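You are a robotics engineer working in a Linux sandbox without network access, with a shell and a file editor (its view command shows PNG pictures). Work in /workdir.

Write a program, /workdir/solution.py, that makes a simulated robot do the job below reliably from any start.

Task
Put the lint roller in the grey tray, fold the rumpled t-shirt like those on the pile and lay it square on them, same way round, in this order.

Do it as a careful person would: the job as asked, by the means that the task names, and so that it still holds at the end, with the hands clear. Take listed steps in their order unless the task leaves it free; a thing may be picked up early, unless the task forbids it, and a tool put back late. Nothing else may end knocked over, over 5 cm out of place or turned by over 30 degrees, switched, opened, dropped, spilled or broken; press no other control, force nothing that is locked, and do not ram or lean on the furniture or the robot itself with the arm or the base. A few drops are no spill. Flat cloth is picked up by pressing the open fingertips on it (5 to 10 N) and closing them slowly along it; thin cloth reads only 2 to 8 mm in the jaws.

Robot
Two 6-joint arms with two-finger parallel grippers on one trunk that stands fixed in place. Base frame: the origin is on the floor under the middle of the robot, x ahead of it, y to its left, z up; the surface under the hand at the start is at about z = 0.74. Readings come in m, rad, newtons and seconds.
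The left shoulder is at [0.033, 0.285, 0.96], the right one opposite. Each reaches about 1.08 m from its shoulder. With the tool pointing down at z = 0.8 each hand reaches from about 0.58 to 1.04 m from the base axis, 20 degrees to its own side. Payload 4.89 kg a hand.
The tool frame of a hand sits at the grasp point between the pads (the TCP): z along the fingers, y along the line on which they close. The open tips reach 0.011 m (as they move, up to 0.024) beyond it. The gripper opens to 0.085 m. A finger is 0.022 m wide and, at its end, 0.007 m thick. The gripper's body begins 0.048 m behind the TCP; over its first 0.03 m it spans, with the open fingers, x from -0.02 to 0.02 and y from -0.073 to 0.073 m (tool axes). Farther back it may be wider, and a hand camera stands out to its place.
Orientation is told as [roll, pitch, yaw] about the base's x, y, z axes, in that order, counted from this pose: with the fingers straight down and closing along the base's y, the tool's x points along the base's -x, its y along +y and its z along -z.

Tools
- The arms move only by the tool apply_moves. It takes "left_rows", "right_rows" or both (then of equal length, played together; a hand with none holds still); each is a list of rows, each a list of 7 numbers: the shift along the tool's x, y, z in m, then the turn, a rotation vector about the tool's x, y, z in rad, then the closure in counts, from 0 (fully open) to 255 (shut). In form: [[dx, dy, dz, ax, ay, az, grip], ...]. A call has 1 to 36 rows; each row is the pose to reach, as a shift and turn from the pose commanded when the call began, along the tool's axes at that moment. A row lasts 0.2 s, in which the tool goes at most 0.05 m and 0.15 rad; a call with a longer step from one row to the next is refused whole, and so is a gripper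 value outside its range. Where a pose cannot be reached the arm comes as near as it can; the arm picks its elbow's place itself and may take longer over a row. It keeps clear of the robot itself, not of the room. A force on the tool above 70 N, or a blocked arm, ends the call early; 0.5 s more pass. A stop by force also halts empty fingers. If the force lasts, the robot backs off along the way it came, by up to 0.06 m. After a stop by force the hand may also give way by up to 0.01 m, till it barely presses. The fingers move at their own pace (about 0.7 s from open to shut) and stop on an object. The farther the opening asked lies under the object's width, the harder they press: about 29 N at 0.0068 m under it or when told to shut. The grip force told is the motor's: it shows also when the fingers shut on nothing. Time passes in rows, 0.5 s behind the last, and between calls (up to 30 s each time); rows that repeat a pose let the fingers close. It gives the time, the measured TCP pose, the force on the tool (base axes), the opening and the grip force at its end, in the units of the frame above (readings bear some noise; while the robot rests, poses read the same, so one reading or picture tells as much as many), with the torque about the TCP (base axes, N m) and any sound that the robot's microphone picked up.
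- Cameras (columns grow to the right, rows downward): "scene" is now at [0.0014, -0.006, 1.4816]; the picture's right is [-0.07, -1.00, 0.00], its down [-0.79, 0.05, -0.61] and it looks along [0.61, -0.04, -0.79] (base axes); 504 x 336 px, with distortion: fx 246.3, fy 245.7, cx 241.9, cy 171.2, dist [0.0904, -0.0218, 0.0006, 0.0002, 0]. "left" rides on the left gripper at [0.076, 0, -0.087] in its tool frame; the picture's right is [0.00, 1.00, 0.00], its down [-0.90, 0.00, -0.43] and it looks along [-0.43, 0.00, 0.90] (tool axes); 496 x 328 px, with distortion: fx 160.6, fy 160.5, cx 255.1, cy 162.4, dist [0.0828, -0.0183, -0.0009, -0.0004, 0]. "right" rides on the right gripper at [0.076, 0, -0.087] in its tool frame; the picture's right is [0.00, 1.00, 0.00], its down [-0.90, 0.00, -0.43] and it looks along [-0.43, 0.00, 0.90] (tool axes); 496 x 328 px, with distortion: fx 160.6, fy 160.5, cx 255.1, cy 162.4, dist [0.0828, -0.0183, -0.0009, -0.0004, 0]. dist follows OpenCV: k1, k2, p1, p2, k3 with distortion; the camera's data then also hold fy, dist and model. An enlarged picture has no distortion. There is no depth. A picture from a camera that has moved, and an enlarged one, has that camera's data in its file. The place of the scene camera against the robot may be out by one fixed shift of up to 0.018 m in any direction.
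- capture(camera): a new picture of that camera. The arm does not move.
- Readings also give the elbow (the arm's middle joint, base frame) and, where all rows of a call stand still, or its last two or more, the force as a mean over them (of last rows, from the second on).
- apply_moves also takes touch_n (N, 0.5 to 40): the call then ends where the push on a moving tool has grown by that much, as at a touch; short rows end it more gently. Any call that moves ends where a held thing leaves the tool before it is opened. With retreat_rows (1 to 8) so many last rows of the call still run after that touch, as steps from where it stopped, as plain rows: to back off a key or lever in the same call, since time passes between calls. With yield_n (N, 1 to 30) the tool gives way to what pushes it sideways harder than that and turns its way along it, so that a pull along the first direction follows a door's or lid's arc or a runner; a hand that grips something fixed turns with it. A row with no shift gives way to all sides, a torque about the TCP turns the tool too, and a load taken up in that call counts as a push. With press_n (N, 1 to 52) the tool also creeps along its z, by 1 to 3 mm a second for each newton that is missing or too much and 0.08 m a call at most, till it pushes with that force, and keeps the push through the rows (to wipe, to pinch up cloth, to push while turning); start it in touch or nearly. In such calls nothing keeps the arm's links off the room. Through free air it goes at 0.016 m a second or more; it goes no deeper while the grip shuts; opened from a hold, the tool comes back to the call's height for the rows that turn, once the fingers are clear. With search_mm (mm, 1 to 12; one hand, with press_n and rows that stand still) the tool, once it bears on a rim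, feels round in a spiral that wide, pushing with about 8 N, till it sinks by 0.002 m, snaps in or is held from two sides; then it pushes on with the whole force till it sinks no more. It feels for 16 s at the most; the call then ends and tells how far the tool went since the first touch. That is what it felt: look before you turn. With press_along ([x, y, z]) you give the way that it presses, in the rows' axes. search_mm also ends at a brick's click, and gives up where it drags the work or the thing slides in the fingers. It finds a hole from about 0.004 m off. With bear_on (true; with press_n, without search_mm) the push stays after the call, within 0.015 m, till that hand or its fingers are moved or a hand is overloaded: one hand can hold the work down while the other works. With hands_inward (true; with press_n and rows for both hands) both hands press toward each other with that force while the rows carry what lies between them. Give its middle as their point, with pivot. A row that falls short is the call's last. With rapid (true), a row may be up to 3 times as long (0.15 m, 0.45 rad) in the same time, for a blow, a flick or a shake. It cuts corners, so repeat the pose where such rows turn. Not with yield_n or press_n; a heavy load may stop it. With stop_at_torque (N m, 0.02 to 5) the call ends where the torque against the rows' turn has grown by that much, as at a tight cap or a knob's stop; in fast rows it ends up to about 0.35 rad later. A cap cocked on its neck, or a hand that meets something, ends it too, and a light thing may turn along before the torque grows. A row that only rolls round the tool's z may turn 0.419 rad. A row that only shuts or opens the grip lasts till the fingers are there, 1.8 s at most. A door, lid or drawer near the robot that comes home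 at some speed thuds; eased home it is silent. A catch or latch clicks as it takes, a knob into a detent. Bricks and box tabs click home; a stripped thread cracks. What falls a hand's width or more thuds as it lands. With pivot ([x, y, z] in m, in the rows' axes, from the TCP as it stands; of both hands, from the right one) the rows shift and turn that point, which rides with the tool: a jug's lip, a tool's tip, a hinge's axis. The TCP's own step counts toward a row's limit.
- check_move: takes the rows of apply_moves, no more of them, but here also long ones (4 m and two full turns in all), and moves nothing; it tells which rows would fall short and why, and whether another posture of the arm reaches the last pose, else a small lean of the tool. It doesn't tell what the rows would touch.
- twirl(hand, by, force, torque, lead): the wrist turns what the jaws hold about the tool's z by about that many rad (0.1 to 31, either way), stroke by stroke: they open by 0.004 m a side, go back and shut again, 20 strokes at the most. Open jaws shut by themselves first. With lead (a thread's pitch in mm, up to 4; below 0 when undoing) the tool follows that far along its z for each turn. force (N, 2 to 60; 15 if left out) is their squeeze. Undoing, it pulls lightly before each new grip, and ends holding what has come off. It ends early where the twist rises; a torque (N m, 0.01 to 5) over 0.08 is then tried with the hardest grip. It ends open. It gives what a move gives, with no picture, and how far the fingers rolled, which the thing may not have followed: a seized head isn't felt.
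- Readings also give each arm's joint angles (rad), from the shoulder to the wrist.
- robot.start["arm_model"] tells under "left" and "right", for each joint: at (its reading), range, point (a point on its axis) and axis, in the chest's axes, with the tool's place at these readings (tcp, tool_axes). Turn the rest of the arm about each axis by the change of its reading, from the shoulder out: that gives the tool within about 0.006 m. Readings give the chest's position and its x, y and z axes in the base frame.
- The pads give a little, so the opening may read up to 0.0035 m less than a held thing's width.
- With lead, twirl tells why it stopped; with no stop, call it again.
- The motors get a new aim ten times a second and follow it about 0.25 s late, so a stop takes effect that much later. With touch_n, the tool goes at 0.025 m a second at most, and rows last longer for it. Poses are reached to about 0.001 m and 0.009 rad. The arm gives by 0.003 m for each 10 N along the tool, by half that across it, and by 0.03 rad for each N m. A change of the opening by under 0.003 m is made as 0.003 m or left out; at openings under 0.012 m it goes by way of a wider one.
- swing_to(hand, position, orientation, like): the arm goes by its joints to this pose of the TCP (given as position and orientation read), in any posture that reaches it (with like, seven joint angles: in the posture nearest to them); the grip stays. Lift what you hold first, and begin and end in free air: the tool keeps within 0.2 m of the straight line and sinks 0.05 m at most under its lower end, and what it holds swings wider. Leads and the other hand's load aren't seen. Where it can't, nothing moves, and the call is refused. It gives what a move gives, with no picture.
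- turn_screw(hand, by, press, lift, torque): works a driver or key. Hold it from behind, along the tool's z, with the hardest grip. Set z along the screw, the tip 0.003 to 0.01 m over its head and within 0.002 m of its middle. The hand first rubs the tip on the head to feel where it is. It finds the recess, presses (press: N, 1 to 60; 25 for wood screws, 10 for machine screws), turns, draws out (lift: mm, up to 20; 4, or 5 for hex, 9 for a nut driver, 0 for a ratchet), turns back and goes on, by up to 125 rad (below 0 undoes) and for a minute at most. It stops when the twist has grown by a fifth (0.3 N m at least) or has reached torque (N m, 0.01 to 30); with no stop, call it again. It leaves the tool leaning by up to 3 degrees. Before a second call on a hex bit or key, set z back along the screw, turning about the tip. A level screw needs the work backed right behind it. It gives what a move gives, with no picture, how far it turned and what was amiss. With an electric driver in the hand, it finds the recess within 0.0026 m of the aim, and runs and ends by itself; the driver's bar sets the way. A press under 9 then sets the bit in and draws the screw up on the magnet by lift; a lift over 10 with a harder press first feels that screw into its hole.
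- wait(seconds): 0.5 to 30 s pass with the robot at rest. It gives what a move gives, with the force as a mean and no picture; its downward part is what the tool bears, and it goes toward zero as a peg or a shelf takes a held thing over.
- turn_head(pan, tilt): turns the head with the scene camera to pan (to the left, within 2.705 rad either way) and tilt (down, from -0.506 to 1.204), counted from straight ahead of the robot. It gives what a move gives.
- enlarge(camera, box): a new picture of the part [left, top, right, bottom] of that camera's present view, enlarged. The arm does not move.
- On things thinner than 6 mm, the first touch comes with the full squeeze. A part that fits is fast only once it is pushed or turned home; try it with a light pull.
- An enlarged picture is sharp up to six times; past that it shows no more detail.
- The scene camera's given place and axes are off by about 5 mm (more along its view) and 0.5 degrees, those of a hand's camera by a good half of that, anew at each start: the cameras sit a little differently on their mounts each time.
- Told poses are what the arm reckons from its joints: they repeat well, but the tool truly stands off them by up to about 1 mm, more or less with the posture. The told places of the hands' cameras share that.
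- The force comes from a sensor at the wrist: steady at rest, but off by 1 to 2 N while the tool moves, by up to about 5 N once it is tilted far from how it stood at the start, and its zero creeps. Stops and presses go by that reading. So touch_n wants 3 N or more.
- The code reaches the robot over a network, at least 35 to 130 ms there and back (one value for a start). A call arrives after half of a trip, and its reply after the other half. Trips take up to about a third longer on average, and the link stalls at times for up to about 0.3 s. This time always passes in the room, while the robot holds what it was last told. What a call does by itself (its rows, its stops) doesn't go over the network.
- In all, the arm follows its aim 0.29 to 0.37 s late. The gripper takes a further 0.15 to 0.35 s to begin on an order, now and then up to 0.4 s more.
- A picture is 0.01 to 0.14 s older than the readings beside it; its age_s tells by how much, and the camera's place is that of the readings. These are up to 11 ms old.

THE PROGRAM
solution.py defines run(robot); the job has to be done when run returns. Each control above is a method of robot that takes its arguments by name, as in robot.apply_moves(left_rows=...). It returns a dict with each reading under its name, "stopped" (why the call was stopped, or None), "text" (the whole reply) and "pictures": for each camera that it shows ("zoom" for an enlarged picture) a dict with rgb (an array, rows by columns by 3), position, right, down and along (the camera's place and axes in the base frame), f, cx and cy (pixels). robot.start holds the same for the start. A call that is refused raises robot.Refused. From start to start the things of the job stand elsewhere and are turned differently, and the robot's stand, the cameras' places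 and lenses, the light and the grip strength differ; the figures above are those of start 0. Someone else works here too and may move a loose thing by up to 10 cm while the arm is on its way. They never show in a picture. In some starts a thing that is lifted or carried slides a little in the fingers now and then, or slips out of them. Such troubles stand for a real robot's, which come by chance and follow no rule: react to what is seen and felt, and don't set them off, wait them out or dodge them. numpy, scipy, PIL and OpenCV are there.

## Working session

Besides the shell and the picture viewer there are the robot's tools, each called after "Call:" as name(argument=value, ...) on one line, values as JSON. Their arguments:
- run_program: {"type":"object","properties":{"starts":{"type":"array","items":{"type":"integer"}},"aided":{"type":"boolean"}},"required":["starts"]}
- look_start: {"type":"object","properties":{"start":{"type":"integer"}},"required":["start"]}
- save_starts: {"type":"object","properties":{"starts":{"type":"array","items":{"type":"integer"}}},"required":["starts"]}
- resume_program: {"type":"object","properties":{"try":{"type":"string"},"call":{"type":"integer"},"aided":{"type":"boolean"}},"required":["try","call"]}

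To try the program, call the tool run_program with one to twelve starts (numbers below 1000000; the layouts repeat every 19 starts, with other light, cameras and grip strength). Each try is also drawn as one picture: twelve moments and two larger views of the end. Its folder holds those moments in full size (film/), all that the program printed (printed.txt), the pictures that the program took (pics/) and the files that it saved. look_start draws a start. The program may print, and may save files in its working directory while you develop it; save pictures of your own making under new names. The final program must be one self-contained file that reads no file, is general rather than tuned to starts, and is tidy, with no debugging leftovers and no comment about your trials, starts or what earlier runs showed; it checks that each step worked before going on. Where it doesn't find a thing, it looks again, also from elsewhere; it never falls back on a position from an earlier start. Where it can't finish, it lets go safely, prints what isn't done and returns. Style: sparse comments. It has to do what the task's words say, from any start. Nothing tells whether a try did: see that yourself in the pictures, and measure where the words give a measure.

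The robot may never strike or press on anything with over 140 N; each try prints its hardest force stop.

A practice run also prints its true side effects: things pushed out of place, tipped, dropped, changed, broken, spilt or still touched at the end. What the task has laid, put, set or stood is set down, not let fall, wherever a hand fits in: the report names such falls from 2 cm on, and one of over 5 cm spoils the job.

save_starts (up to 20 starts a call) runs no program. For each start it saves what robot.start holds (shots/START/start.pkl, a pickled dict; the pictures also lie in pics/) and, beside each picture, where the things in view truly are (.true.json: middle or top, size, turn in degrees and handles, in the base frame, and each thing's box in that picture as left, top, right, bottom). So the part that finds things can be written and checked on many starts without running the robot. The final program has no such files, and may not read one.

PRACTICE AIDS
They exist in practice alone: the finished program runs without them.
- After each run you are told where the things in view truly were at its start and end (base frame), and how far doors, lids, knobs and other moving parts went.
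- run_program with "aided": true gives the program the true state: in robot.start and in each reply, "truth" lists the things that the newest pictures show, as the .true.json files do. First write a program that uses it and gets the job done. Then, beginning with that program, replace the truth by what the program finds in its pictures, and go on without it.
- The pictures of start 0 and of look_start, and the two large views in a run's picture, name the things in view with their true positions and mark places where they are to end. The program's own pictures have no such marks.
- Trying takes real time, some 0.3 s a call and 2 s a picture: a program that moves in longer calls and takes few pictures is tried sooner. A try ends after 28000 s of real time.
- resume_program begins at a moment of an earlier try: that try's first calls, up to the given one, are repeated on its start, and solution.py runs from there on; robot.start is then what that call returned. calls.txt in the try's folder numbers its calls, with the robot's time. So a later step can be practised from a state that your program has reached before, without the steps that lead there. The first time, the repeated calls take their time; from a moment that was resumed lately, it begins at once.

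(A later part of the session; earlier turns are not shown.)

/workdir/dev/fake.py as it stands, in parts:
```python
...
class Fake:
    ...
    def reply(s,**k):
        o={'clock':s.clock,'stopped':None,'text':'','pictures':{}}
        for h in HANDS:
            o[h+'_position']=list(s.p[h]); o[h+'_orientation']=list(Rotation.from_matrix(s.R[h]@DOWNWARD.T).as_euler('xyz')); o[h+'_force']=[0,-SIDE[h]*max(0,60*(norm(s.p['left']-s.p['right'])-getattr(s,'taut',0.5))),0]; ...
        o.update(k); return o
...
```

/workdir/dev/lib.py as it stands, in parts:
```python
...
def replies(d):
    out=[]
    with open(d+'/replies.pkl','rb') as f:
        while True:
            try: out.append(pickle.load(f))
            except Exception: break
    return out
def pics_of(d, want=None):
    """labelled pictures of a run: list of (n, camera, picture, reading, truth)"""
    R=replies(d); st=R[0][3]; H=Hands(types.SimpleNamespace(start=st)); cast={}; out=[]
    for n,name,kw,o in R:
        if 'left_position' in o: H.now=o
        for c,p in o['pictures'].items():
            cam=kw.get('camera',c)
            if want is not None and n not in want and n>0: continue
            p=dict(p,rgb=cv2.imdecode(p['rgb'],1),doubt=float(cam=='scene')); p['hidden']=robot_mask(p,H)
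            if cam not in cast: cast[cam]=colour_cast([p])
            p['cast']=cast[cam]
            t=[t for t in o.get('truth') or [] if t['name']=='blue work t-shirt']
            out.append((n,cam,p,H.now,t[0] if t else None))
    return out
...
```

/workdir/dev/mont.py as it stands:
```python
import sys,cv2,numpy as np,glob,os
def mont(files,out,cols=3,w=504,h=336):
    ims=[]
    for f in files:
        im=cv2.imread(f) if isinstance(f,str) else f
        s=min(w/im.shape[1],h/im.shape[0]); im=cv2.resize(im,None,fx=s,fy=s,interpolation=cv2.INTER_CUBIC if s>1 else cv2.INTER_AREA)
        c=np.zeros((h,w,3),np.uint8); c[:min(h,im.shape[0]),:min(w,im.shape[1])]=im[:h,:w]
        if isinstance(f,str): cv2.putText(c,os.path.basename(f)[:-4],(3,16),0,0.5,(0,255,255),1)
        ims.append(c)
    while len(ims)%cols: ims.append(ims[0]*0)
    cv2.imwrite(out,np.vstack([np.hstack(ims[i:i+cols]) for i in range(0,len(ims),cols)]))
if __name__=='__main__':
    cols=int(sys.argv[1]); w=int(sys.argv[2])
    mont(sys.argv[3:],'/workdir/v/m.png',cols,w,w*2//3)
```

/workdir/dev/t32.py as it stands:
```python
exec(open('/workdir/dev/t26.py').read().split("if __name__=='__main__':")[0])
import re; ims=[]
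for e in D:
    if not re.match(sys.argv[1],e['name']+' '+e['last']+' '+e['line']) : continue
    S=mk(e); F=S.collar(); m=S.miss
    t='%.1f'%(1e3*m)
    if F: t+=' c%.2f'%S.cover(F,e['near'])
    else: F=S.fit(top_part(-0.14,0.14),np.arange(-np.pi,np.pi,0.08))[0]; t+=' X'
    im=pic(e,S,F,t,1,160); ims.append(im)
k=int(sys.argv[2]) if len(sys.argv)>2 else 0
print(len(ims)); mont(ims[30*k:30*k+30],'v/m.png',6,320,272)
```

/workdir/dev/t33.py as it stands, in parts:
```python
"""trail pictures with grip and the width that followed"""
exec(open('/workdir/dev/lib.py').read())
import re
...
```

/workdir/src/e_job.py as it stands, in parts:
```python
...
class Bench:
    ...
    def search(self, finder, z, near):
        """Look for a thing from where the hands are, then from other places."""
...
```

View /workdir/runs/023_start1013/film.png

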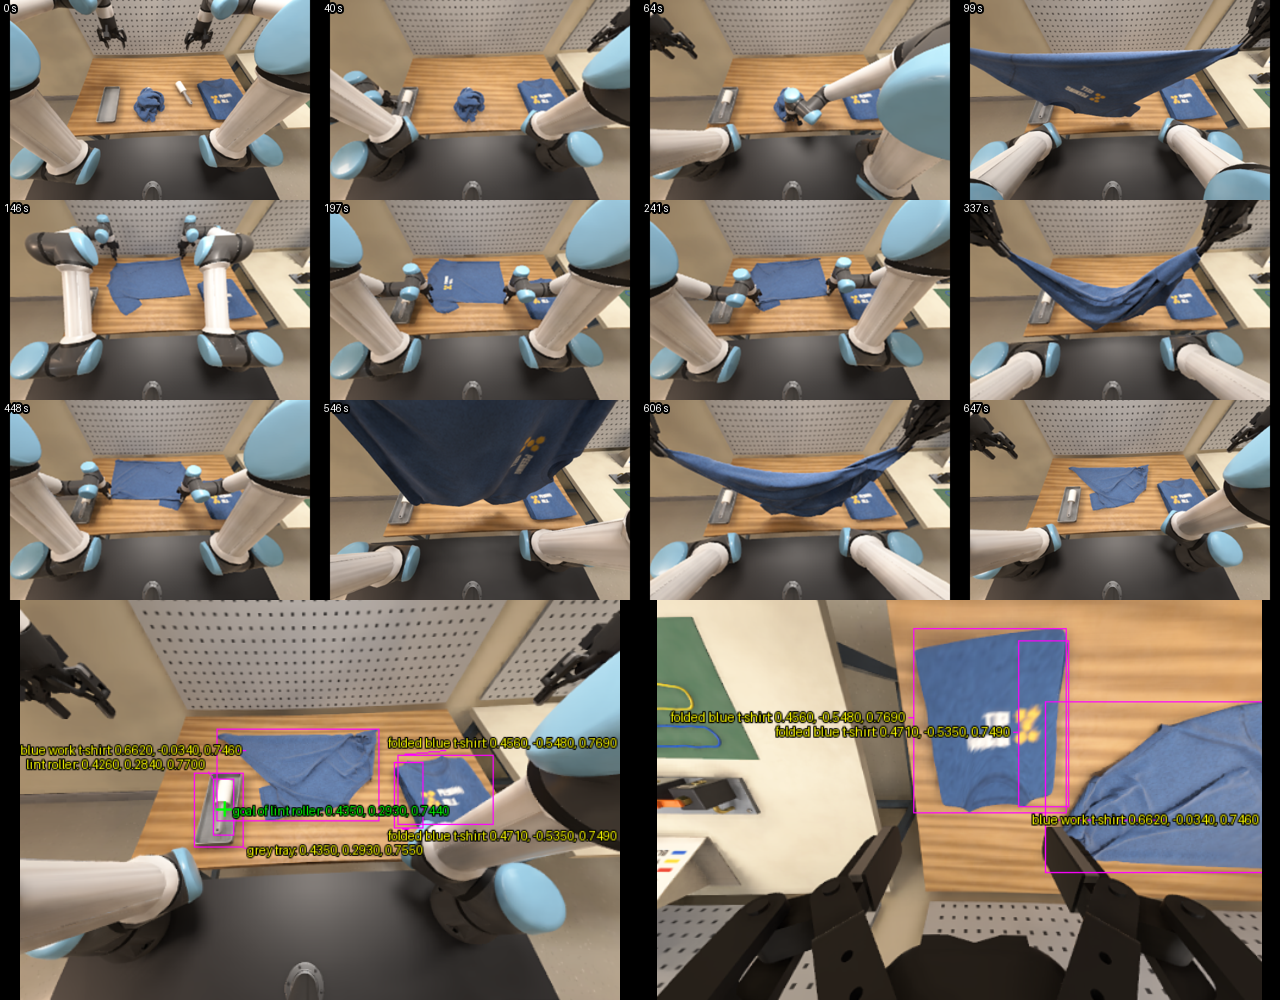

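```bash
cd /workdir && cat > dev/t34.py <<'E'
"""grips and whether they slipped"""
import re,glob,sys,collections
rows=[]
for d in sorted(sum([glob.glob(f'/workdir/runs/{r}_start*') for r in sys.argv[1:]],[])):
    cur={}; kind='first'; n=0; F={}
    for l in open(d+'/log.txt'):
        m=re.match(r'(\d+) \w+ r',l)
        if m: n=int(m[1])
        if l.startswith('# state'): kind='first'; cur={}
        if l.startswith('# hang'): kind='low'
        if l.startswith('# turn'): kind='turn'; side=None
        if l.startswith('# halve '): kind='halve'
        if l.startswith('# goal'): kind='fold'
        if l.startswith('# pinch'):
            for h,x,y,push,raised,g,f in re.findall(r'(left|right):\[\[(\S+) ([^\]]*)\] (\S+) (\S+) (\S+) (\S+)',l):
                cur[h]=dict(run=d.split('/')[-1],n=n,kind=kind,h=h,x=float(x),y=float(y),push=float(push),raised=float(raised),g=float(g),f=float(f),hold=None,slip=None,tight=0); rows.append(cur[h])
        if l.startswith('# tightened'):
            for h in re.findall(r'(left|right):',l):
                if h in cur: cur[h]['tight']+=1
        if l.startswith('# hold'):
            for h,g,f in re.findall(r'(left|right):\[(\S+) ([^\]]*)\]',l):
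                if h in cur:
                    if cur[h]['hold'] is None: cur[h]['hold']=(float(g),float(f))
                    cur[h]['last']=(float(g),float(f))
        if l.startswith('# TROUBLE') and ('left the tool' in l or 'does not hold' in l):
            h=re.search(r'(left|right) hand',l)[1]
            if h in cur: cur[h]['slip']=(n,l[10:40]); del cur[h]
T=collections.defaultdict(lambda:[0,0])
for r in rows:
    if r['hold'] is None: continue
    g,f=r['hold']; key=(r['kind'],'g<3.4' if g<3.4 else 'g<4' if g<4 else 'g<5' if g<5 else 'g>5','hi' if f>20 else 'lo')
    for k in (key,('all',)+key[1:],(key[0],'','')): T[k][0]+=1; T[k][1]+=bool(r['slip'])
for k in sorted(T): print(k,T[k])
for r in rows:
    if r['slip']: print(r['run'],r['n'],r['kind'],r['h'],r['x'],r['y'],'push',r['push'],r['raised'],'grip',r['g'],r['f'],r['tight'],r['hold'],r.get('last'),r['slip'][0]-r['n'],r['slip'][1][11:18])
E
python3 dev/t34.py 021 022 023
```

```text
('all', 'g<3.4', 'hi') [50, 6]
('all', 'g<3.4', 'lo') [13, 1]
('all', 'g<4', 'hi') [50, 4]
('all', 'g<4', 'lo') [50, 2]
('all', 'g<5', 'hi') [4, 0]
('all', 'g<5', 'lo') [169, 3]
('all', 'g>5', 'hi') [15, 0]
('all', 'g>5', 'lo') [152, 6]
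('first', '', '') [78, 5]
('first', 'g<3.4', 'hi') [4, 1]
('first', 'g<3.4', 'lo') [1, 0]
('first', 'g<4', 'hi') [2, 0]
('first', 'g<4', 'lo') [9, 0]
('first', 'g<5', 'hi') [1, 0]
('first', 'g<5', 'lo') [19, 0]
('first', 'g>5', 'hi') [2, 0]
('first', 'g>5', 'lo') [40, 4]
('fold', '', '') [20, 0]
('fold', 'g<5', 'lo') [1, 0]
('fold', 'g>5', 'hi') [1, 0]
('fold', 'g>5', 'lo') [18, 0]
('halve', '', '') [38, 3]
('halve', 'g<3.4', 'hi') [5, 3]
('halve', 'g<3.4', 'lo') [1, 0]
('halve', 'g<4', 'hi') [9, 0]
('halve', 'g<4', 'lo') [1, 0]
('halve', 'g<5', 'hi') [1, 0]
('halve', 'g<5', 'lo') [15, 0]
('halve', 'g>5', 'hi') [1, 0]
('halve', 'g>5', 'lo') [5, 0]
('low', '', '') [142, 4]
('low', 'g<3.4', 'hi') [9, 0]
('low', 'g<3.4', 'lo') [1, 0]
('low', 'g<4', 'hi') [16, 3]
('low', 'g<4', 'lo') [10, 0]
('low', 'g<5', 'hi') [1, 0]
('low', 'g<5', 'lo') [41, 0]
('low', 'g>5', 'hi') [9, 0]
('low', 'g>5', 'lo') [55, 1]
('turn', '', '') [225, 10]
('turn', 'g<3.4', 'hi') [32, 2]
('turn', 'g<3.4', 'lo') [10, 1]
('turn', 'g<4', 'hi') [23, 1]
('turn', 'g<4', 'lo') [30, 2]
('turn', 'g<5', 'hi') [1, 0]
('turn', 'g<5', 'lo') [93, 3]
('turn', 'g>5', 'hi') [2, 0]
('turn', 'g>5', 'lo') [34, 1]
022_start571 132 turn left 1.087 0.262 push 0.8 -6.0 grip 3.2 2.5 1 (3.2, 2.8) (3.2, 3.0) 10 row 1 (
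022_start572 53 low right 0.574 0.304 push 4.7 -1.155 grip 3.6 35.1 0 (3.6, 35.9) (3.1, 35.8) 18 row 10 
022_start572 117 first left 0.825 0.323 push 6.2 -3.69 grip 3.6 0.0 1 (0.0, 29.1) (0.0, 29.1) 3 nd does
022_start574 103 turn left 0.567 0.074 push 7.4 -2.94 grip 3.6 27.6 0 (3.6, 27.7) (3.6, 27.7) 5 row 14 
022_start580 88 turn right 0.641 -0.179 push 5.6 -0.84 grip 4.5 8.0 0 (4.5, 7.7) (4.5, 7.7) 4 row 12 
022_start582 40 first right 0.431 0.02 push 6.2 3.925 grip 6.3 4.6 1 (6.3, 4.4) (5.3, 2.3) 17 row 1 (
022_start582 238 turn right 0.418 0.255 push 5.1 -0.575 grip 6.7 12.7 0 (6.7, 12.6) (5.7, 3.9) 16 row 1 (
023_start1008 40 first right 0.624 -0.078 push 4.9 3.59 grip 5.6 7.1 0 (5.6, 6.5) (4.3, 2.5) 22 row 1 (
023_start1008 175 turn left 0.66 0.204 push 7.3 -1.715 grip 3.3 36.4 0 (3.3, 36.8) (3.3, 36.8) 4 row 10 
023_start1009 275 turn right 0.557 0.031 push 5.5 -0.875 grip 5.2 4.3 1 (4.8, 4.2) (4.8, 3.8) 7 row 1 (
023_start1009 290 low right 0.707 0.187 push 4.7 -1.155 grip 6.0 8.3 0 (5.6, 8.3) (4.0, 2.9) 16 row 15 
023_start1011 262 low left 0.682 0.091 push 5.5 -0.875 grip 3.7 31.8 0 (3.7, 32.1) (3.7, 32.1) 4 row 9 (
023_start1012 155 turn left 0.46 0.095 push 6.3 -0.595 grip 4.3 5.6 1 (3.9, 4.5) (3.9, 4.5) 5 row 12 
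023_start1012 258 halve right 0.945 -0.046 push 7.1 -3.43 grip 3.1 37.8 0 (3.1, 37.5) (3.1, 37.5) 6 row 16 
023_start1012 343 halve right 0.935 -0.044 push 6.0 -4.55 grip 3.1 37.5 0 (3.1, 37.5) (3.1, 37.5) 6 row 16 
023_start1013 146 turn left 0.426 0.239 push 10.3 1.4 grip 3.1 40.9 0 (3.1, 41.0) (3.1, 41.0) 5 row 7 (
023_start1016 231 turn left 0.505 0.461 push 10.1 0.735 grip 4.4 5.4 0 (3.9, 5.0) (3.9, 5.0) 4 row 10 
023_start1017 39 first right 0.377 0.024 push 6.8 2.08 grip 5.7 9.2 0 (5.1, 9.0) (5.1, 9.0) 3 row 21 
023_start1017 77 low left 0.606 -0.142 push 4.9 -1.085 grip 3.6 42.9 0 (3.6, 42.6) (3.3, 42.8) 14 row 14 
023_start1017 211 turn right 0.521 0.04 push 7.6 -0.77 grip 4.5 9.1 0 (4.5, 9.1) (6.0, 3.2) 7 row 1 (
023_start1019 40 first right 0.423 -0.007 push 4.9 3.29 grip 6.0 6.5 0 (6.0, 6.4) (4.8, 3.6) 19 row 1 (
023_start1019 138 halve right 0.92 -0.012 push 4.8 -1.12 grip 3.6 33.4 0 (3.2, 34.0) (3.2, 34.0) 6 row 32 
```

```bash
cd /workdir && grep -h -B3 '# tightened' runs/023_start*/log.txt | grep -v check | grep '# tightened\|# pinch' | sed 's/\[\[[^]]*\] [-0-9.]* [-0-9.]*//g' | cut -c1-120 | head -70; grep -n 'SHUT\|OPEN' src/a_geom.py
```

```text
# pinch {left: 3.600 1.600 0.300]}
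# tightened {left:[0.100 2.300 37.1]}
# pinch {right: 3.600 36.9 -0.500], left: 3.600 1.100 0.000]}
# tightened {left:[0.100 2.300 37.2]}
# pinch {left: 4.300 3.600 0.500]}
# tightened {left:[0.100 4.300 4.200]}
# pinch {right: 3.300 5.300 0.400]}
# tightened {right:[0.000 3.300 4.400]}
# pinch {left: 5.000 4.800 0.400]}
# tightened {left:[0.100 5.000 4.000]}
# pinch {left: 4.400 5.500 0.200], right: 3.600 6.900 0.600]}
# tightened {left:[0.100 4.400 4.100]}
# pinch {left: 4.800 3.500 0.500], right: 4.400 5.400 0.500]}
# tightened {left:[0.100 4.800 3.500]}
# tightened {right:[0.100 3.600 25.7]}
# pinch {right: 4.800 4.400 0.100]}
# tightened {right:[0.100 4.800 4.500]}
# pinch {right: 5.200 4.300 0.400], left: 5.600 7.900 0.800]}
# tightened {right:[0.100 5.200 4.400]}
# pinch {right: 5.300 5.700 1.000]}
# tightened {right:[1.200 4.800 4.500]}
# pinch {right: 5.500 4.900 0.400]}
# tightened {right:[1.200 5.500 4.300]}
# pinch {right: 4.400 2.400 -0.400]}
# tightened {right:[1.100 3.300 34.8]}
# pinch {left: 4.000 3.400 0.100]}
# tightened {left:[0.700 4.000 4.200]}
# pinch {right: 4.800 4.800 -0.500], left: 4.000 5.000 -0.700]}
# tightened {right:[0.100 4.800 5.200]}
# tightened {left:[0.100 4.000 4.200]}
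# tightened {right:[0.100 3.500 34.9]}
# pinch {left: 8.800 15 1.600], right: 7.900 4.600 2.100]}
# tightened {right:[3.700 6.400 21.7]}
# pinch {right: 3.100 2.700 0.200]}
# tightened {right:[0.000 2.500 41.1]}
# pinch {right: 4.000 3.900 -0.300]}
# tightened {right:[0.700 4.000 4.000]}
# pinch {right: 3.700 4.900 0.100]}
# tightened {right:[0.400 3.700 4.300]}
# pinch {right: 5.100 5.700 0.400]}
# tightened {right:[0.100 4.700 5.100]}
# pinch {left: 5.500 12.2 0.400], right: 4.300 4.700 -0.700]}
# tightened {right:[0.100 4.300 5.200]}
# pinch {left: 4.300 5.600 0.400], right: 6.600 27.5 2.500]}
# tightened {left:[0.100 3.900 4.900]}
# pinch {left: 3.500 37.6 0.600], right: 3.500 1.000 -0.500]}
# tightened {right:[0.100 2.300 38.2]}
# pinch {right: 3.900 3.900 0.800]}
# tightened {right:[0.100 2.700 37.7]}
# pinch {left: 5.500 5.800 0.900], right: 2.300 5.600 -0.400]}
# tightened {left:[0.100 4.700 3.800]}
# pinch {right: 4.300 2.200 0.000]}
# tightened {right:[0.100 2.700 38]}
# pinch {right: 5.700 4.500 0.300]}
# tightened {right:[1.200 5.700 5.100]}
# pinch {left: 4.400 4.900 0.800], right: 4.700 6.900 0.100]}
# tightened {left:[0.100 4.400 4.800]}
# pinch {left: 3.100 40.9 0.500], right: 3.900 3.700 -0.500]}
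# tightened {right:[0.100 2.900 41.2]}
# pinch {right: 4.400 4.800 -0.700], left: 3.600 3.300 -0.400]}
# tightened {right:[0.100 3.100 41.1], left:[0.100 2.900 40.7]}
# pinch {right: 4.400 4.400 0.100], left: 8.100 0.000 -0.200]}
# tightened {right:[0.100 4.400 4.500], left:[0.100 4.400 6.700]}
# pinch {right: 4.400 4.600 0.600], left: 5.700 9.100 0.700]}
# tightened {right:[0.100 4.400 5.000]}
# pinch {right: 6.100 4.900 0.600]}
# tightened {right:[1.200 6.100 5.300]}
# pinch {left: 4.900 2.600 1.100], right: 4.600 4.700 -0.400]}
# tightened {left:[0.100 4.900 2.700], right:[0.100 4.600 4.300]}
# pinch {left: 4.600 3.600 -0.300], right: 3.400 4.500 -0.400]}
14:OPEN, SHUT = 0.085, 0.0
```

```bash
cd /workdir && for x in "1008 36 64" "1017 209 220" "1019 50 61"; do set -- $x; echo == $1; awk -v a=$2 -v b=$3 '/^[0-9]/{n=$1} n>=a && n<=b' runs/023_start$1/log.txt | grep -v check | cut -c1-170 | tail -22; done
```

```text
== 1008
53 apply12 r783 t87.5 L[0.648 0.143 1.280] F[0.4 -1.1 -1.0] o5.0 R[0.648 -0.408 1.280] F[0.6 0.4 -0.2] o4.3 
# hold {left:[5.000 7.900], right:[4.300 2.500]}
54 apply1 r796 t88.3 L[0.648 0.156 1.279] F[-0.2 -0.7 -0.4] o5.0 R[0.648 -0.421 1.280] F[-0.1 0.5 -0.6] o4.3 
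# taut 0.576 -0.150 8.500 2.400
55 apply1 r807 t89.2 L[0.648 0.169 1.280] F[-0.3 -0.8 -0.9] o5.0 R[0.647 -0.434 1.280] F[0.3 1.0 -0.4] o4.3 
# taut 0.602 0.150 8.300 2.300
56 apply1 r819 t90.1 L[0.648 0.182 1.279] F[0.5 -1.1 -0.6] o5.0 R[0.647 -0.447 1.281] F[0.4 0.9 0.2] o4.3 
# taut 0.628 0.250 8.000 2.300
57 apply1 r832 t91.0 L[0.648 0.195 1.280] F[0.0 -1.1 -0.5] o5.0 R[0.647 -0.460 1.280] F[0.2 1.1 -0.3] o4.3 
# taut 0.654 0.350 8.400 2.300
58 apply1 r849 t91.8 L[0.648 0.207 1.280] F[-0.3 -1.1 -0.5] o5.0 R[0.647 -0.473 1.280] F[0.6 0.3 -0.1] o4.0 
# taut 0.680 -0.050 8.300 1.100
59 apply1 r864 t92.7 L[0.648 0.221 1.280] F[0.1 -1.0 -0.7] o5.0 R[0.647 -0.486 1.280] F[0.6 0.6 -0.3] o4.0 
# taut 0.706 0.050 8.200 1.300
60 apply1 r876 t93.6 L[0.648 0.234 1.279] F[0.6 -1.3 -0.9] o5.0 R[0.648 -0.499 1.281] F[-0.4 1.1 -0.4] o4.0 
# taut 0.732 0.450 8.300 1.000
61 apply1 r887 t94.4 L[0.648 0.247 1.280] F[0.3 -1.2 -0.6] o5.0 R[0.647 -0.512 1.281] F[0.1 1.0 0.2] o4.0 
# taut 0.758 0.350 8.200 1.200
62 apply1 r912 t95.6 L[0.648 0.260 1.279] F[0.2 -0.3 -1.2] o5.0 R[0.647 -0.525 1.280] F[0.5 -0.1 0.4] o3.6 stopped in row 1 (right hand): the held thing left the tool; th
# TROUBLE stopped in row 1 (right hand): the held thing left the tool; the commanded pose is now the measured one
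63 apply1 r933 t97.1 L[0.648 0.260 1.309] F[0.5 -0.3 -1.4] o5.0 R[0.647 -0.525 1.310] F[0.0 0.0 0.3] o50.5 
64 apply14 r974 t100.6 R[0.450 -0.748 1.140] F[0.5 0.0 0.7] o84.8 
== 1017
209 apply1 r4124 t348.8 L[0.927 0.380 0.761] F[-1.4 -0.1 4.5] o50.4 R[0.521 0.040 0.763] F[-0.8 -1.2 7.7] o50.4 
210 apply1 r4135 t349.7 L[0.927 0.380 0.760] F[-2.2 0.0 7.9] o50.7 R[0.521 0.040 0.763] F[-0.9 -1.3 7.7] o50.4 
211 apply6 r4236 t356.9 L[0.926 0.380 0.764] F[-0.2 -0.9 2.4] o3.9 R[0.521 0.040 0.768] F[1.1 -0.4 0.7] o4.5 
# pinch {right:[[0.521 0.040] 7.600 -0.770 4.500 9.100 0.600], left:[[0.927 0.380] 6.400 -4.410 3.900 3.600 0.900]}
212 apply1 r4258 t358.2 L[0.926 0.380 0.764] F[-0.2 0.1 1.7] o2.7 
# tightened {left:[0.100 2.700 42.4]}
213 apply1 r4273 t359.1 L[0.926 0.380 0.777] F[-0.1 -0.6 0.8] o2.7 R[0.521 0.040 0.779] F[1.4 -0.6 0.2] o4.5 
214 apply3 r4291 t360.4 L[0.927 0.380 0.817] F[-0.4 -0.6 1.1] o2.7 R[0.521 0.039 0.819] F[0.4 -0.1 -0.2] o4.5 
# hold {right:[4.500 9.100], left:[2.700 42.6]}
215 apply3 r4310 t361.7 L[0.926 0.380 0.960] F[-0.4 0.3 0.8] o2.7 R[0.520 0.039 0.960] F[1.0 -0.5 -0.3] o4.5 
216 apply16 r4385 t366.2 L[0.383 0.200 1.459] F[-0.6 0.1 1.1] o2.7 R[0.411 -0.267 1.459] F[0.3 -0.1 -0.8] o6.0 
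# hold {left:[2.700 43], right:[6.000 3.200]}
217 apply1 r4404 t367.9 L[0.381 0.212 1.460] F[0.1 -0.2 1.1] o2.7 R[0.412 -0.279 1.460] F[0.4 0.2 -0.2] o3.3 
# taut 0.495 0.319 42.2 43.1
218 apply1 r4422 t368.7 L[0.380 0.226 1.460] F[0.2 -0.6 -0.9] o2.7 R[0.413 -0.292 1.461] F[0.1 0.2 -0.2] o4.5 stopped in row 1 (right hand): the held thing left the tool;
# TROUBLE stopped in row 1 (right hand): the held thing left the tool; the commanded pose is now the measured one
219 apply1 r4444 t370.4 L[0.380 0.225 1.491] F[-1.4 0.3 0.3] o2.7 R[0.413 -0.292 1.490] F[0.4 0.4 0.2] o50.1 
220 apply14 r4487 t375.4 R[0.450 -0.597 1.140] F[0.4 -0.3 1.0] o85.2 
== 1019
50 apply6 r664 t80.7 L[0.627 -0.022 0.766] F[-0.1 -0.3 1.2] o6.0 
# pinch {left:[[0.627 -0.021] 5.800 -4.235 6.000 12.7 1.800]}
51 apply1 r684 t81.7 L[0.627 -0.022 0.778] F[-0.3 -0.8 -0.4] o5.6 
52 apply3 r713 t83.1 L[0.626 -0.022 0.817] F[0.5 -0.5 -0.7] o5.6 
# hold {left:[5.600 12.1]}
53 apply3 r744 t84.4 L[0.626 -0.022 0.961] F[0.0 -0.2 -0.4] o5.6 R[0.564 -0.339 1.205] F[0.0 0.4 -0.7] o5.6 
54 apply12 r803 t87.6 L[0.444 0.233 1.280] F[0.9 -0.8 -1.1] o5.6 R[0.444 -0.316 1.279] F[0.1 0.8 -1.1] o4.8 
# hold {left:[5.600 11.9], right:[4.800 3.600]}
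55 apply1 r817 t88.6 L[0.444 0.245 1.280] F[0.2 -1.0 -1.1] o5.6 R[0.444 -0.329 1.280] F[0.1 0.8 -0.8] o4.8 
# taut 0.576 0.100 11.5 3.000
56 apply1 r831 t89.5 L[0.444 0.259 1.281] F[0.4 -1.1 -0.6] o5.6 R[0.445 -0.342 1.280] F[-0.1 0.7 -0.5] o4.8 
# taut 0.602 0.100 11.5 3.800
57 apply1 r847 t90.5 L[0.444 0.272 1.280] F[0.0 -1.4 -0.8] o5.6 R[0.444 -0.355 1.280] F[0.1 0.5 -0.7] o4.8 
# taut 0.628 0.150 12.1 3.000
58 apply1 r862 t91.5 L[0.444 0.284 1.280] F[0.4 -2.2 -1.2] o5.6 R[0.445 -0.367 1.280] F[0.2 1.3 -1.0] o4.8 
# taut 0.654 0.950 11.7 3.600
59 apply1 r905 t93.6 L[0.444 0.291 1.281] F[0.5 -0.6 -1.8] o5.6 R[0.444 -0.374 1.280] F[-0.3 0.1 0.0] o0.0 stopped in row 1 (right hand): the held thing left the tool; th
# TROUBLE stopped in row 1 (right hand): the held thing left the tool; the commanded pose is now the measured one
60 apply1 r920 t94.6 L[0.444 0.291 1.310] F[-0.2 -0.6 -1.3] o5.6 R[0.444 -0.374 1.309] F[0.1 0.2 0.0] o50.0 
61 apply14 r962 t98.1 R[0.450 -0.652 1.140] F[-0.5 0.0 0.1] o85.3 
```

```bash
cd /workdir && cat > dev/t35.py <<'E'
exec(open('/workdir/dev/lib.py').read())
import re
for d in sorted(glob.glob('/workdir/runs/02[23]_start*')):
    if 'left the tool' not in open(d+'/log.txt').read(): continue
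    R=[r for r in replies(d) if 'left_position' in r[3]]
    for i,(n,name,kw,o) in enumerate(R):
        if o.get('stopped') and 'left the tool' in o['stopped']:
            h=re.search(r'(left|right) hand',o['stopped'])[1]; p=R[i-1][3]; q=R[i+1][3]
            f=lambda o:'%.1f/%.1f z%.1f'%(1e3*o[h+'_opening'],o[h+'_finger_force'],o[h+'_force'][2])
            rows=kw.get(h+'_rows'); row=int(re.search(r'row (\d+)',o['stopped'])[1])
            print(d[-9:],n,h,'row',row,'of',rows and len(rows),'ask %.1f'%(rows and 85*(1-rows[0][6]/255) or -1),f(p),'->',f(o),'->',f(q),'dt %.1f'%(o['clock']-p['clock']),np.round(o[h+'_position'],2),np.round(o[h+'_orientation'],2),np.round(p[h+'_orientation'],2))
E
python3 dev/t35.py
```

```text
_start571 142 left row 1 of 1 ask -1.0 3.2/2.4 z-0.6 -> 0.0/20.2 z0.4 -> 50.6/0.1 z0.0 dt 1.1 [0.66 0.26 1.38] [ 0.19 -0.04 -1.66] [ 0.19 -0.04 -1.65]
_start572 71 right row 10 of 16 ask 3.4 3.1/35.8 z-0.8 -> 3.1/0.0 z0.9 -> 50.1/0.0 z1.5 dt 3.1 [0.59 0.06 1.37] [ 0.33 -0.32 -0.05] [ 1.65 -0.6  -0.64]
_start574 108 left row 14 of 14 ask 3.4 3.6/28.0 z-0.8 -> 2.9/0.1 z0.0 -> 50.4/0.0 z-0.2 dt 3.6 [0.38 0.22 1.38] [-0.   -0.01 -1.49] [ 0.    0.   -0.26]
_start574 224 left row 4 of 6 ask 40.7 50.8/1.5 z5.2 -> 13.1/0.8 z3.2 -> 50.0/0.1 z-0.3 dt 2.2 [0.94 0.41 0.76] [ 0.   -0.   -2.14] [ 0.01 -0.   -2.14]
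_start580 92 right row 12 of 12 ask 3.4 4.5/7.9 z-0.7 -> 2.9/0.2 z-0.2 -> 49.9/0.0 z0.1 dt 3.2 [ 0.39 -0.2   1.44] [-0.01 -0.    1.48] [ 0.   -0.    0.99]
_start582 57 right row 1 of 1 ask 1.2 5.3/2.4 z-0.8 -> 0.0/17.2 z0.7 -> 49.6/0.1 z-0.5 dt 1.1 [ 0.44 -0.36  1.28] [ 0.   -0.    1.56] [ 0.   -0.    1.56]
_start582 254 right row 1 of 1 ask 4.5 5.3/3.0 z-0.6 -> 0.0/17.9 z-0.1 -> 49.6/0.0 z0.6 dt 1.1 [ 0.44 -0.36  1.28] [ 0.   -0.    1.57] [ 0.   -0.    1.57]
start1008 62 right row 1 of 1 ask 4.5 4.0/1.2 z0.2 -> 3.6/0.1 z0.4 -> 50.5/0.1 z0.3 dt 1.2 [ 0.65 -0.52  1.28] [-0.    0.    1.56] [-0.    0.    1.56]
start1008 179 left row 10 of 10 ask 3.4 3.3/37.1 z-0.2 -> 2.6/0.1 z0.6 -> 49.5/0.2 z-0.3 dt 3.2 [0.64 0.15 1.43] [ 0.36 -0.17 -1.6 ] [-0.    0.   -0.87]
start1009 282 right row 1 of 1 ask 0.1 4.8/3.6 z-0.9 -> 0.0/20.8 z-1.0 -> 50.4/0.0 z-0.3 dt 1.7 [0.5  0.04 1.38] [-0.17 -0.17  1.61] [-0.18 -0.18  1.62]
start1009 306 right row 15 of 16 ask 3.4 4.0/2.9 z-3.0 -> 3.6/0.0 z0.2 -> 50.0/0.0 z0.1 dt 3.7 [ 0.61 -0.07  1.26] [ 0.1 -0.1 -0. ] [ 1.65 -0.6  -0.65]
start1011 266 left row 9 of 12 ask 3.4 3.7/31.6 z0.5 -> 2.8/0.0 z0.6 -> 49.9/0.1 z1.4 dt 2.5 [0.49 0.21 1.17] [ 0.   -0.   -1.75] [ 0.  -0.  -2.1]
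start1012 160 left row 12 of 12 ask 0.1 3.9/4.4 z-0.7 -> 0.0/30.9 z-0.8 -> 49.5/0.1 z-1.0 dt 3.2 [0.51 0.17 1.46] [ 0.21 -0.1  -1.65] [-0.01  0.   -1.05]
start1012 264 right row 16 of 36 ask 3.4 3.1/37.5 z0.3 -> 3.1/0.0 z-0.1 -> 49.9/0.1 z0.0 dt 3.8 [ 0.82 -0.25  1.16] [-0.08  0.03  2.07] [-0.04  0.32  3.05]
start1012 349 right row 16 of 36 ask 3.4 3.1/37.5 z-0.1 -> 2.3/0.0 z0.1 -> 49.9/0.1 z-0.1 dt 4.2 [ 0.8  -0.25  1.16] [-0.04  0.02  2.02] [-0.01  0.29  3.06]
start1013 151 left row 7 of 12 ask 3.4 3.1/40.9 z-0.7 -> 3.1/0.0 z-0.1 -> 49.9/0.0 z-0.9 dt 2.0 [0.37 0.25 1.23] [ 0.01 -0.   -1.38] [ 0.   -0.   -1.08]
start1016 235 left row 10 of 10 ask 3.4 3.9/5.4 z-0.5 -> 2.9/0.1 z0.3 -> 49.9/0.0 z-0.1 dt 2.7 [0.44 0.62 1.38] [ 0.01 -0.   -1.54] [-0.   -0.   -0.55]
start1017 42 right row 21 of 21 ask 4.5 5.1/9.0 z-0.4 -> 4.5/0.2 z0.2 -> 50.4/0.0 z-0.6 dt 5.6 [0.55 0.1  1.58] [ 0.9  -0.63 -0.31] [0.01 0.   0.38]
start1017 91 left row 14 of 14 ask 3.4 3.3/42.8 z-3.9 -> 2.7/0.3 z0.3 -> 49.5/0.0 z1.1 dt 4.1 [0.55 0.32 1.21] [ 0. -0. -0.] [-0.94 -0.64  0.33]
start1017 218 right row 1 of 1 ask 3.4 3.3/43.1 z-0.2 -> 4.5/0.4 z-0.2 -> 50.1/0.0 z0.2 dt 0.8 [ 0.41 -0.29  1.46] [0.   0.   1.63] [0.   0.   1.63]
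start1018 19 right row 7 of 20 ask -1.0 51.3/41.3 z0.4 -> 2.3/2.1 z-0.4 -> 66.4/0.0 z-0.1 dt 2.1 [ 0.63 -0.27  0.89] [ 0.   -0.    0.04] [0.   0.   0.04]
start1019 59 right row 1 of 1 ask 4.5 4.8/3.6 z-1.0 -> 0.0/0.1 z0.0 -> 50.0/0.0 z0.0 dt 2.1 [ 0.44 -0.37  1.28] [0.   0.   1.57] [ 0.   -0.    1.57]
start1019 144 right row 32 of 36 ask 3.4 3.2/34.0 z-0.6 -> 3.2/0.1 z0.5 -> 50.4/0.1 z0.1 dt 7.2 [ 0.46 -0.13  1.16] [-0.    0.    0.42] [-0.02  0.28  3.1 ]
```

```bash
cd /workdir && python3 dev/t32.py '\S+ halve' 0 && cp v/m.png v/m0.png && python3 dev/t32.py '\S+ turn' 0 && cp v/m.png v/m1.png;  python3 dev/t32.py '\S+ turn' 1
```

```text
8
37
37
```

View /workdir/v/m0.png

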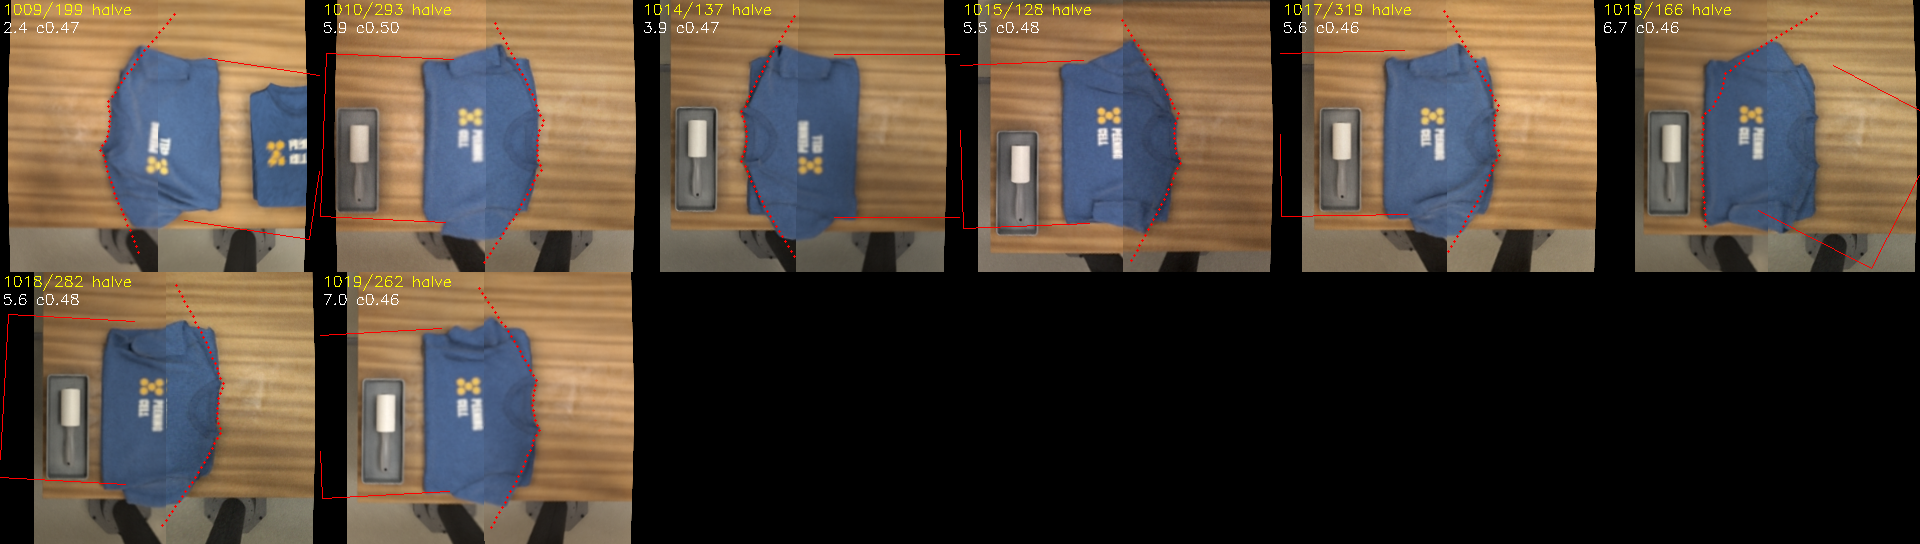

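View /workdir/v/m1.png

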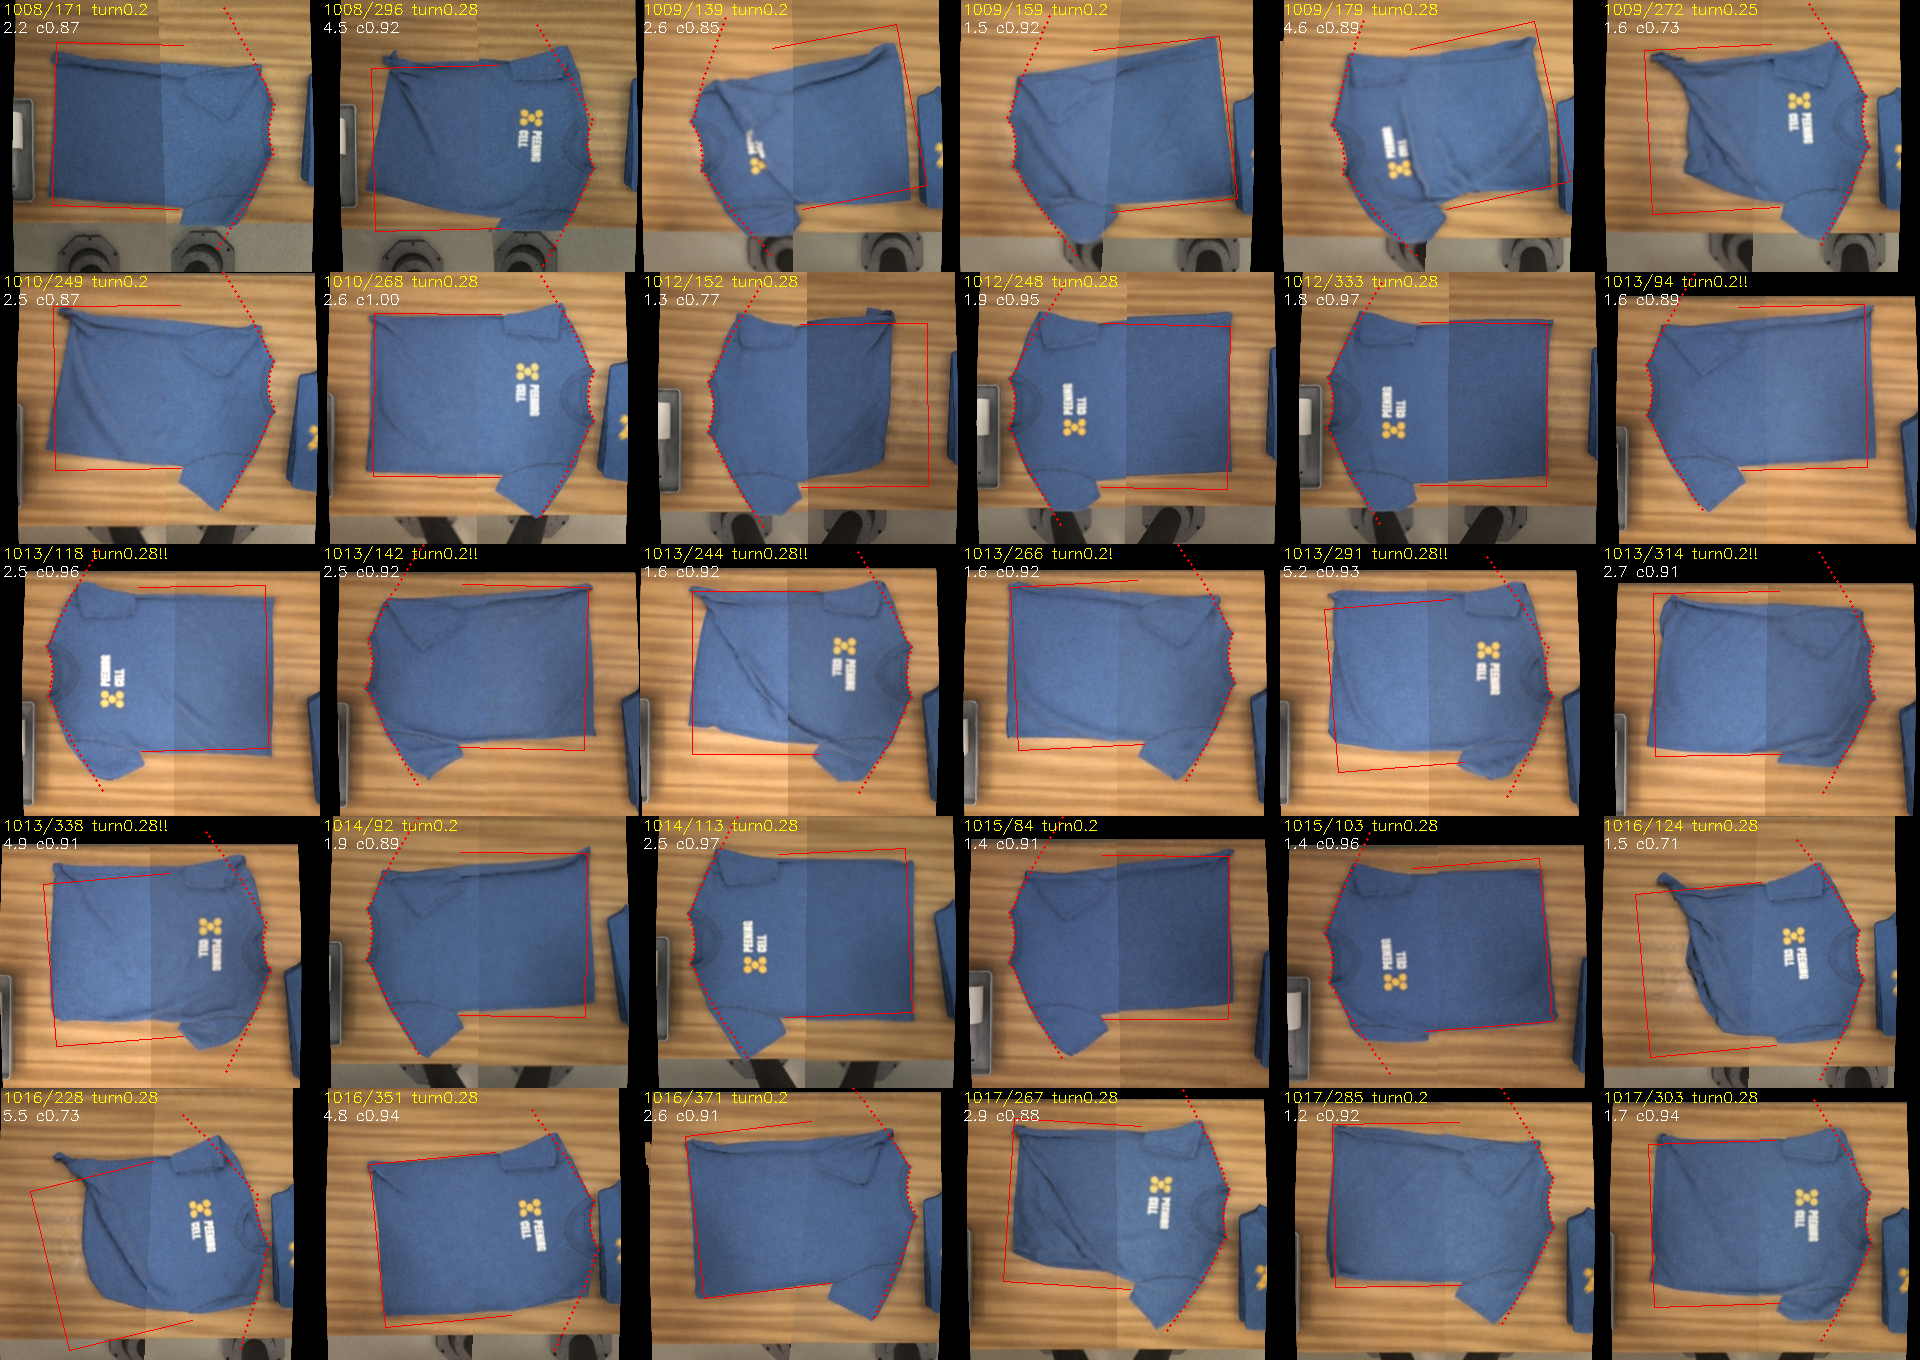

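```bash
cd /workdir && for d in runs/021_start* runs/022_start* runs/023_start*; do if grep -q '# laid' $d/log.txt; then echo $d $(grep -m1 '# pile' $d/log.txt | cut -d']' -f2- | cut -c1-60); grep '# halved\|# laid\|# open' $d/log.txt | grep -B2 '# laid' | cut -c1-175; fi; done
```

```text
runs/021_start385 0.349 0.272 -0.391 0.778 [-0.018 0.030] 73.32 [[[0.735 -0.6
# laid [0.080 0.297]
runs/021_start404 0.354 0.276 0.187 0.778 [-0.018 0.031] 76.64 [[[0.735 -0.63
# laid [0.000 0.160]
runs/021_start423 0.352 0.274 -0.405 0.779 [-0.019 0.031] 72.92 [[[0.735 -0.6
# laid [nan 0.375]
runs/021_start442 0.349 0.272 -0.293 0.778 [-0.019 0.030] 71.96 [[[0.734 -0.6
# laid [0.000 0.300]
runs/021_start461 0.349 0.272 -0.118 0.779 [-0.018 0.030] 70.32 [[[0.735 -0.6
# laid [0.000 0.240]
runs/021_start480 0.348 0.271 -0.144 0.779 [-0.018 0.030] 71.96 [[[0.735 -0.6
# laid [0.000 0.300]
runs/022_start574 0.347 0.271 5.849 0.779 [-0.018 0.030] 73.4 [[[0.551 -0.543
# open [0.242 -0.215] [-0.188 0.012] [-0.637 -0.644 -0.639]
# halved [0.601 -0.015] [-87.05 -91.22] 0.352 0.002 [0.220 0.265] [-0.189 0.005]
# laid [0.006 -0.001] 0.354 0.276 0.829 edges [0.009 0.004] proud 0.005 0.013 collar -0.001 print [0.000 0.002] 71.56
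# laid [0.006 -0.000] 0.354 0.276 0.781 edges [0.009 0.004] proud 0.005 0.013 collar -0.001 print [-0.001 0.001] 72.04
runs/022_start578 0.349 0.272 -4.105 0.779 [-0.018 0.029] 76.08 [[[0.520 -0.5
# open [0.238 -0.222] [-0.180 0.034] [-0.660 -0.654 -0.635]
# halved [0.585 -0.063] [-91.82 -89.88] 0.353 0.002 [0.258 0.222] [-0.182 0.054]
# laid [-0.001 -0.004] 0.355 0.282 -1.031 edges [0.004 0.010] proud 0.008 0.017 collar -0.007 print [-0.006 0.046] 73.4
# laid [-0.001 -0.004] 0.356 0.283 -1.236 edges [0.005 0.011] proud 0.007 0.017 collar -0.005 print [-0.006 0.046] 74.32
runs/022_start582 0.353 0.276 1.446 0.778 [-0.018 0.031] 74.08 [[[0.656 -0.59
# open [0.220 -0.240] [-0.199 0.025] [-0.599 -0.658 -0.637]
# halved [0.629 -0.055] [-89.2 -90.79] 0.350 0.001 [0.237 0.238] [-0.204 0.033]
# laid [-0.001 0.000] 0.350 0.284 -0.386 edges [-0.000 0.005] proud 0.006 0.011 collar 0.002 print [-0.030 0.035] 70.16
# laid [-0.001 -0.000] 0.351 0.285 -0.046 edges [-0.000 0.006] proud 0.006 0.011 collar 0.002 print [-0.031 0.034] 72.12
runs/022_start586 0.346 0.270 -1.206 0.778 [-0.018 0.029] 72.88 [[[0.591 -0.5
# open [0.236 -0.226] [-0.182 0.036] [-0.573 -0.598 -0.582]
# halved [0.593 -0.019] [-90.19 -89.67] 0.355 0.001 [0.249 0.232] [-0.196 0.040]
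# laid [-0.008 0.003] 0.351 0.275 -1.149 edges [0.010 0.007] proud 0.006 0.018 collar -0.003 print [-0.023 0.041] 71.24
# laid [-0.008 0.002] 0.351 0.275 -0.985 edges [0.011 0.006] proud 0.006 0.018 collar -0.003 print [-0.022 0.041] 71.4
runs/023_start1010 0.351 0.274 -5.672 0.779 [-0.019 0.029] 74.72 None
# open [0.241 -0.236] [-0.196 0.028] [-0.679 -0.673 -0.669]
# halved [0.632 -0.026] [-91.87 -90.9] 0.358 0.001 [0.242 0.246] [-0.213 0.027]
# laid [0.000 -0.004] 0.348 0.280 -0.345 edges [-0.001 0.008] proud 0.006 0.014 collar 0.002 print [-0.027 0.027] 72.04
runs/023_start1014 0.353 0.276 9.252 0.779 [-0.018 0.031] 75.8 None
# open [0.261 -0.226] [-0.195 0.034] [-0.675 -0.676 -0.675]
# halved [0.650 0.390] [89.97 87.59] 0.350 0.001 [0.239 0.249] [-0.204 0.033]
# laid [0.000 -0.001] 0.354 0.288 0.049 edges [0.001 0.009] proud 0.006 0.014 collar 0.007 print [-0.033 0.031] 73.84
runs/023_start1015 0.351 0.274 -3.773 0.779 [-0.018 0.030] 73.6 None
# open [0.250 -0.226] [-0.198 0.038] [-0.663 -0.670 -0.678]
# halved [0.606 -0.072] [-87.71 -90.19] 0.355 0.001 [0.227 0.257] [-0.207 0.025]
# laid [-0.003 -0.002] 0.358 0.285 -0.542 edges [0.007 0.009] proud 0.005 0.012 collar 0.006 print [-0.034 0.028] 70.08
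runs/023_start1017 0.349 0.272 1.737 0.779 [-0.018 0.029] 74.72 None
# open [0.252 -0.216] [-0.191 0.017] [-0.660 -0.658 -0.652]
# halved [0.622 -0.010] [-88.82 -91.76] 0.348 0.002 [0.205 0.282] [-0.198 -0.013]
# laid [-0.001 0.007] 0.344 0.277 -0.754 edges [-0.002 0.010] proud 0.008 0.018 collar -0.034 print [-0.019 -0.007] 69.44
runs/023_start1018 0.353 0.276 4.613 0.778 [-0.019 0.030] 73.44 None
# open [0.232 -0.248] [-0.189 0.022] [-0.686 -0.679 -0.674]
# halved [0.687 -0.084] [-93.2 -91.66] 0.367 0.001 [0.230 0.254] [-0.211 0.014]
# laid [-0.006 -0.002] 0.353 0.284 -1.845 edges [0.006 0.007] proud 0.007 0.013 collar -0.005 print [-0.031 0.008] 69.16
runs/023_start1019 0.350 0.274 1.148 0.779 [-0.018 0.029] 74.64 None
# open [0.250 -0.229] [-0.201 0.024] [-0.668 -0.668 -0.668]
# halved [0.656 -0.041] [-86.92 -89.46] 0.344 0.001 [0.220 0.261] [-0.203 0.014]
# laid [-0.002 -0.001] 0.347 0.276 -0.256 edges [0.000 0.003] proud 0.004 0.007 collar -0.008 print [-0.033 0.011] 72.28
```

```bash
cd /workdir && python3 dev/t26.py 1017/319 1018/166 1018/282 1019/262 1015/128 1009/199
```

```text
(no output)
```

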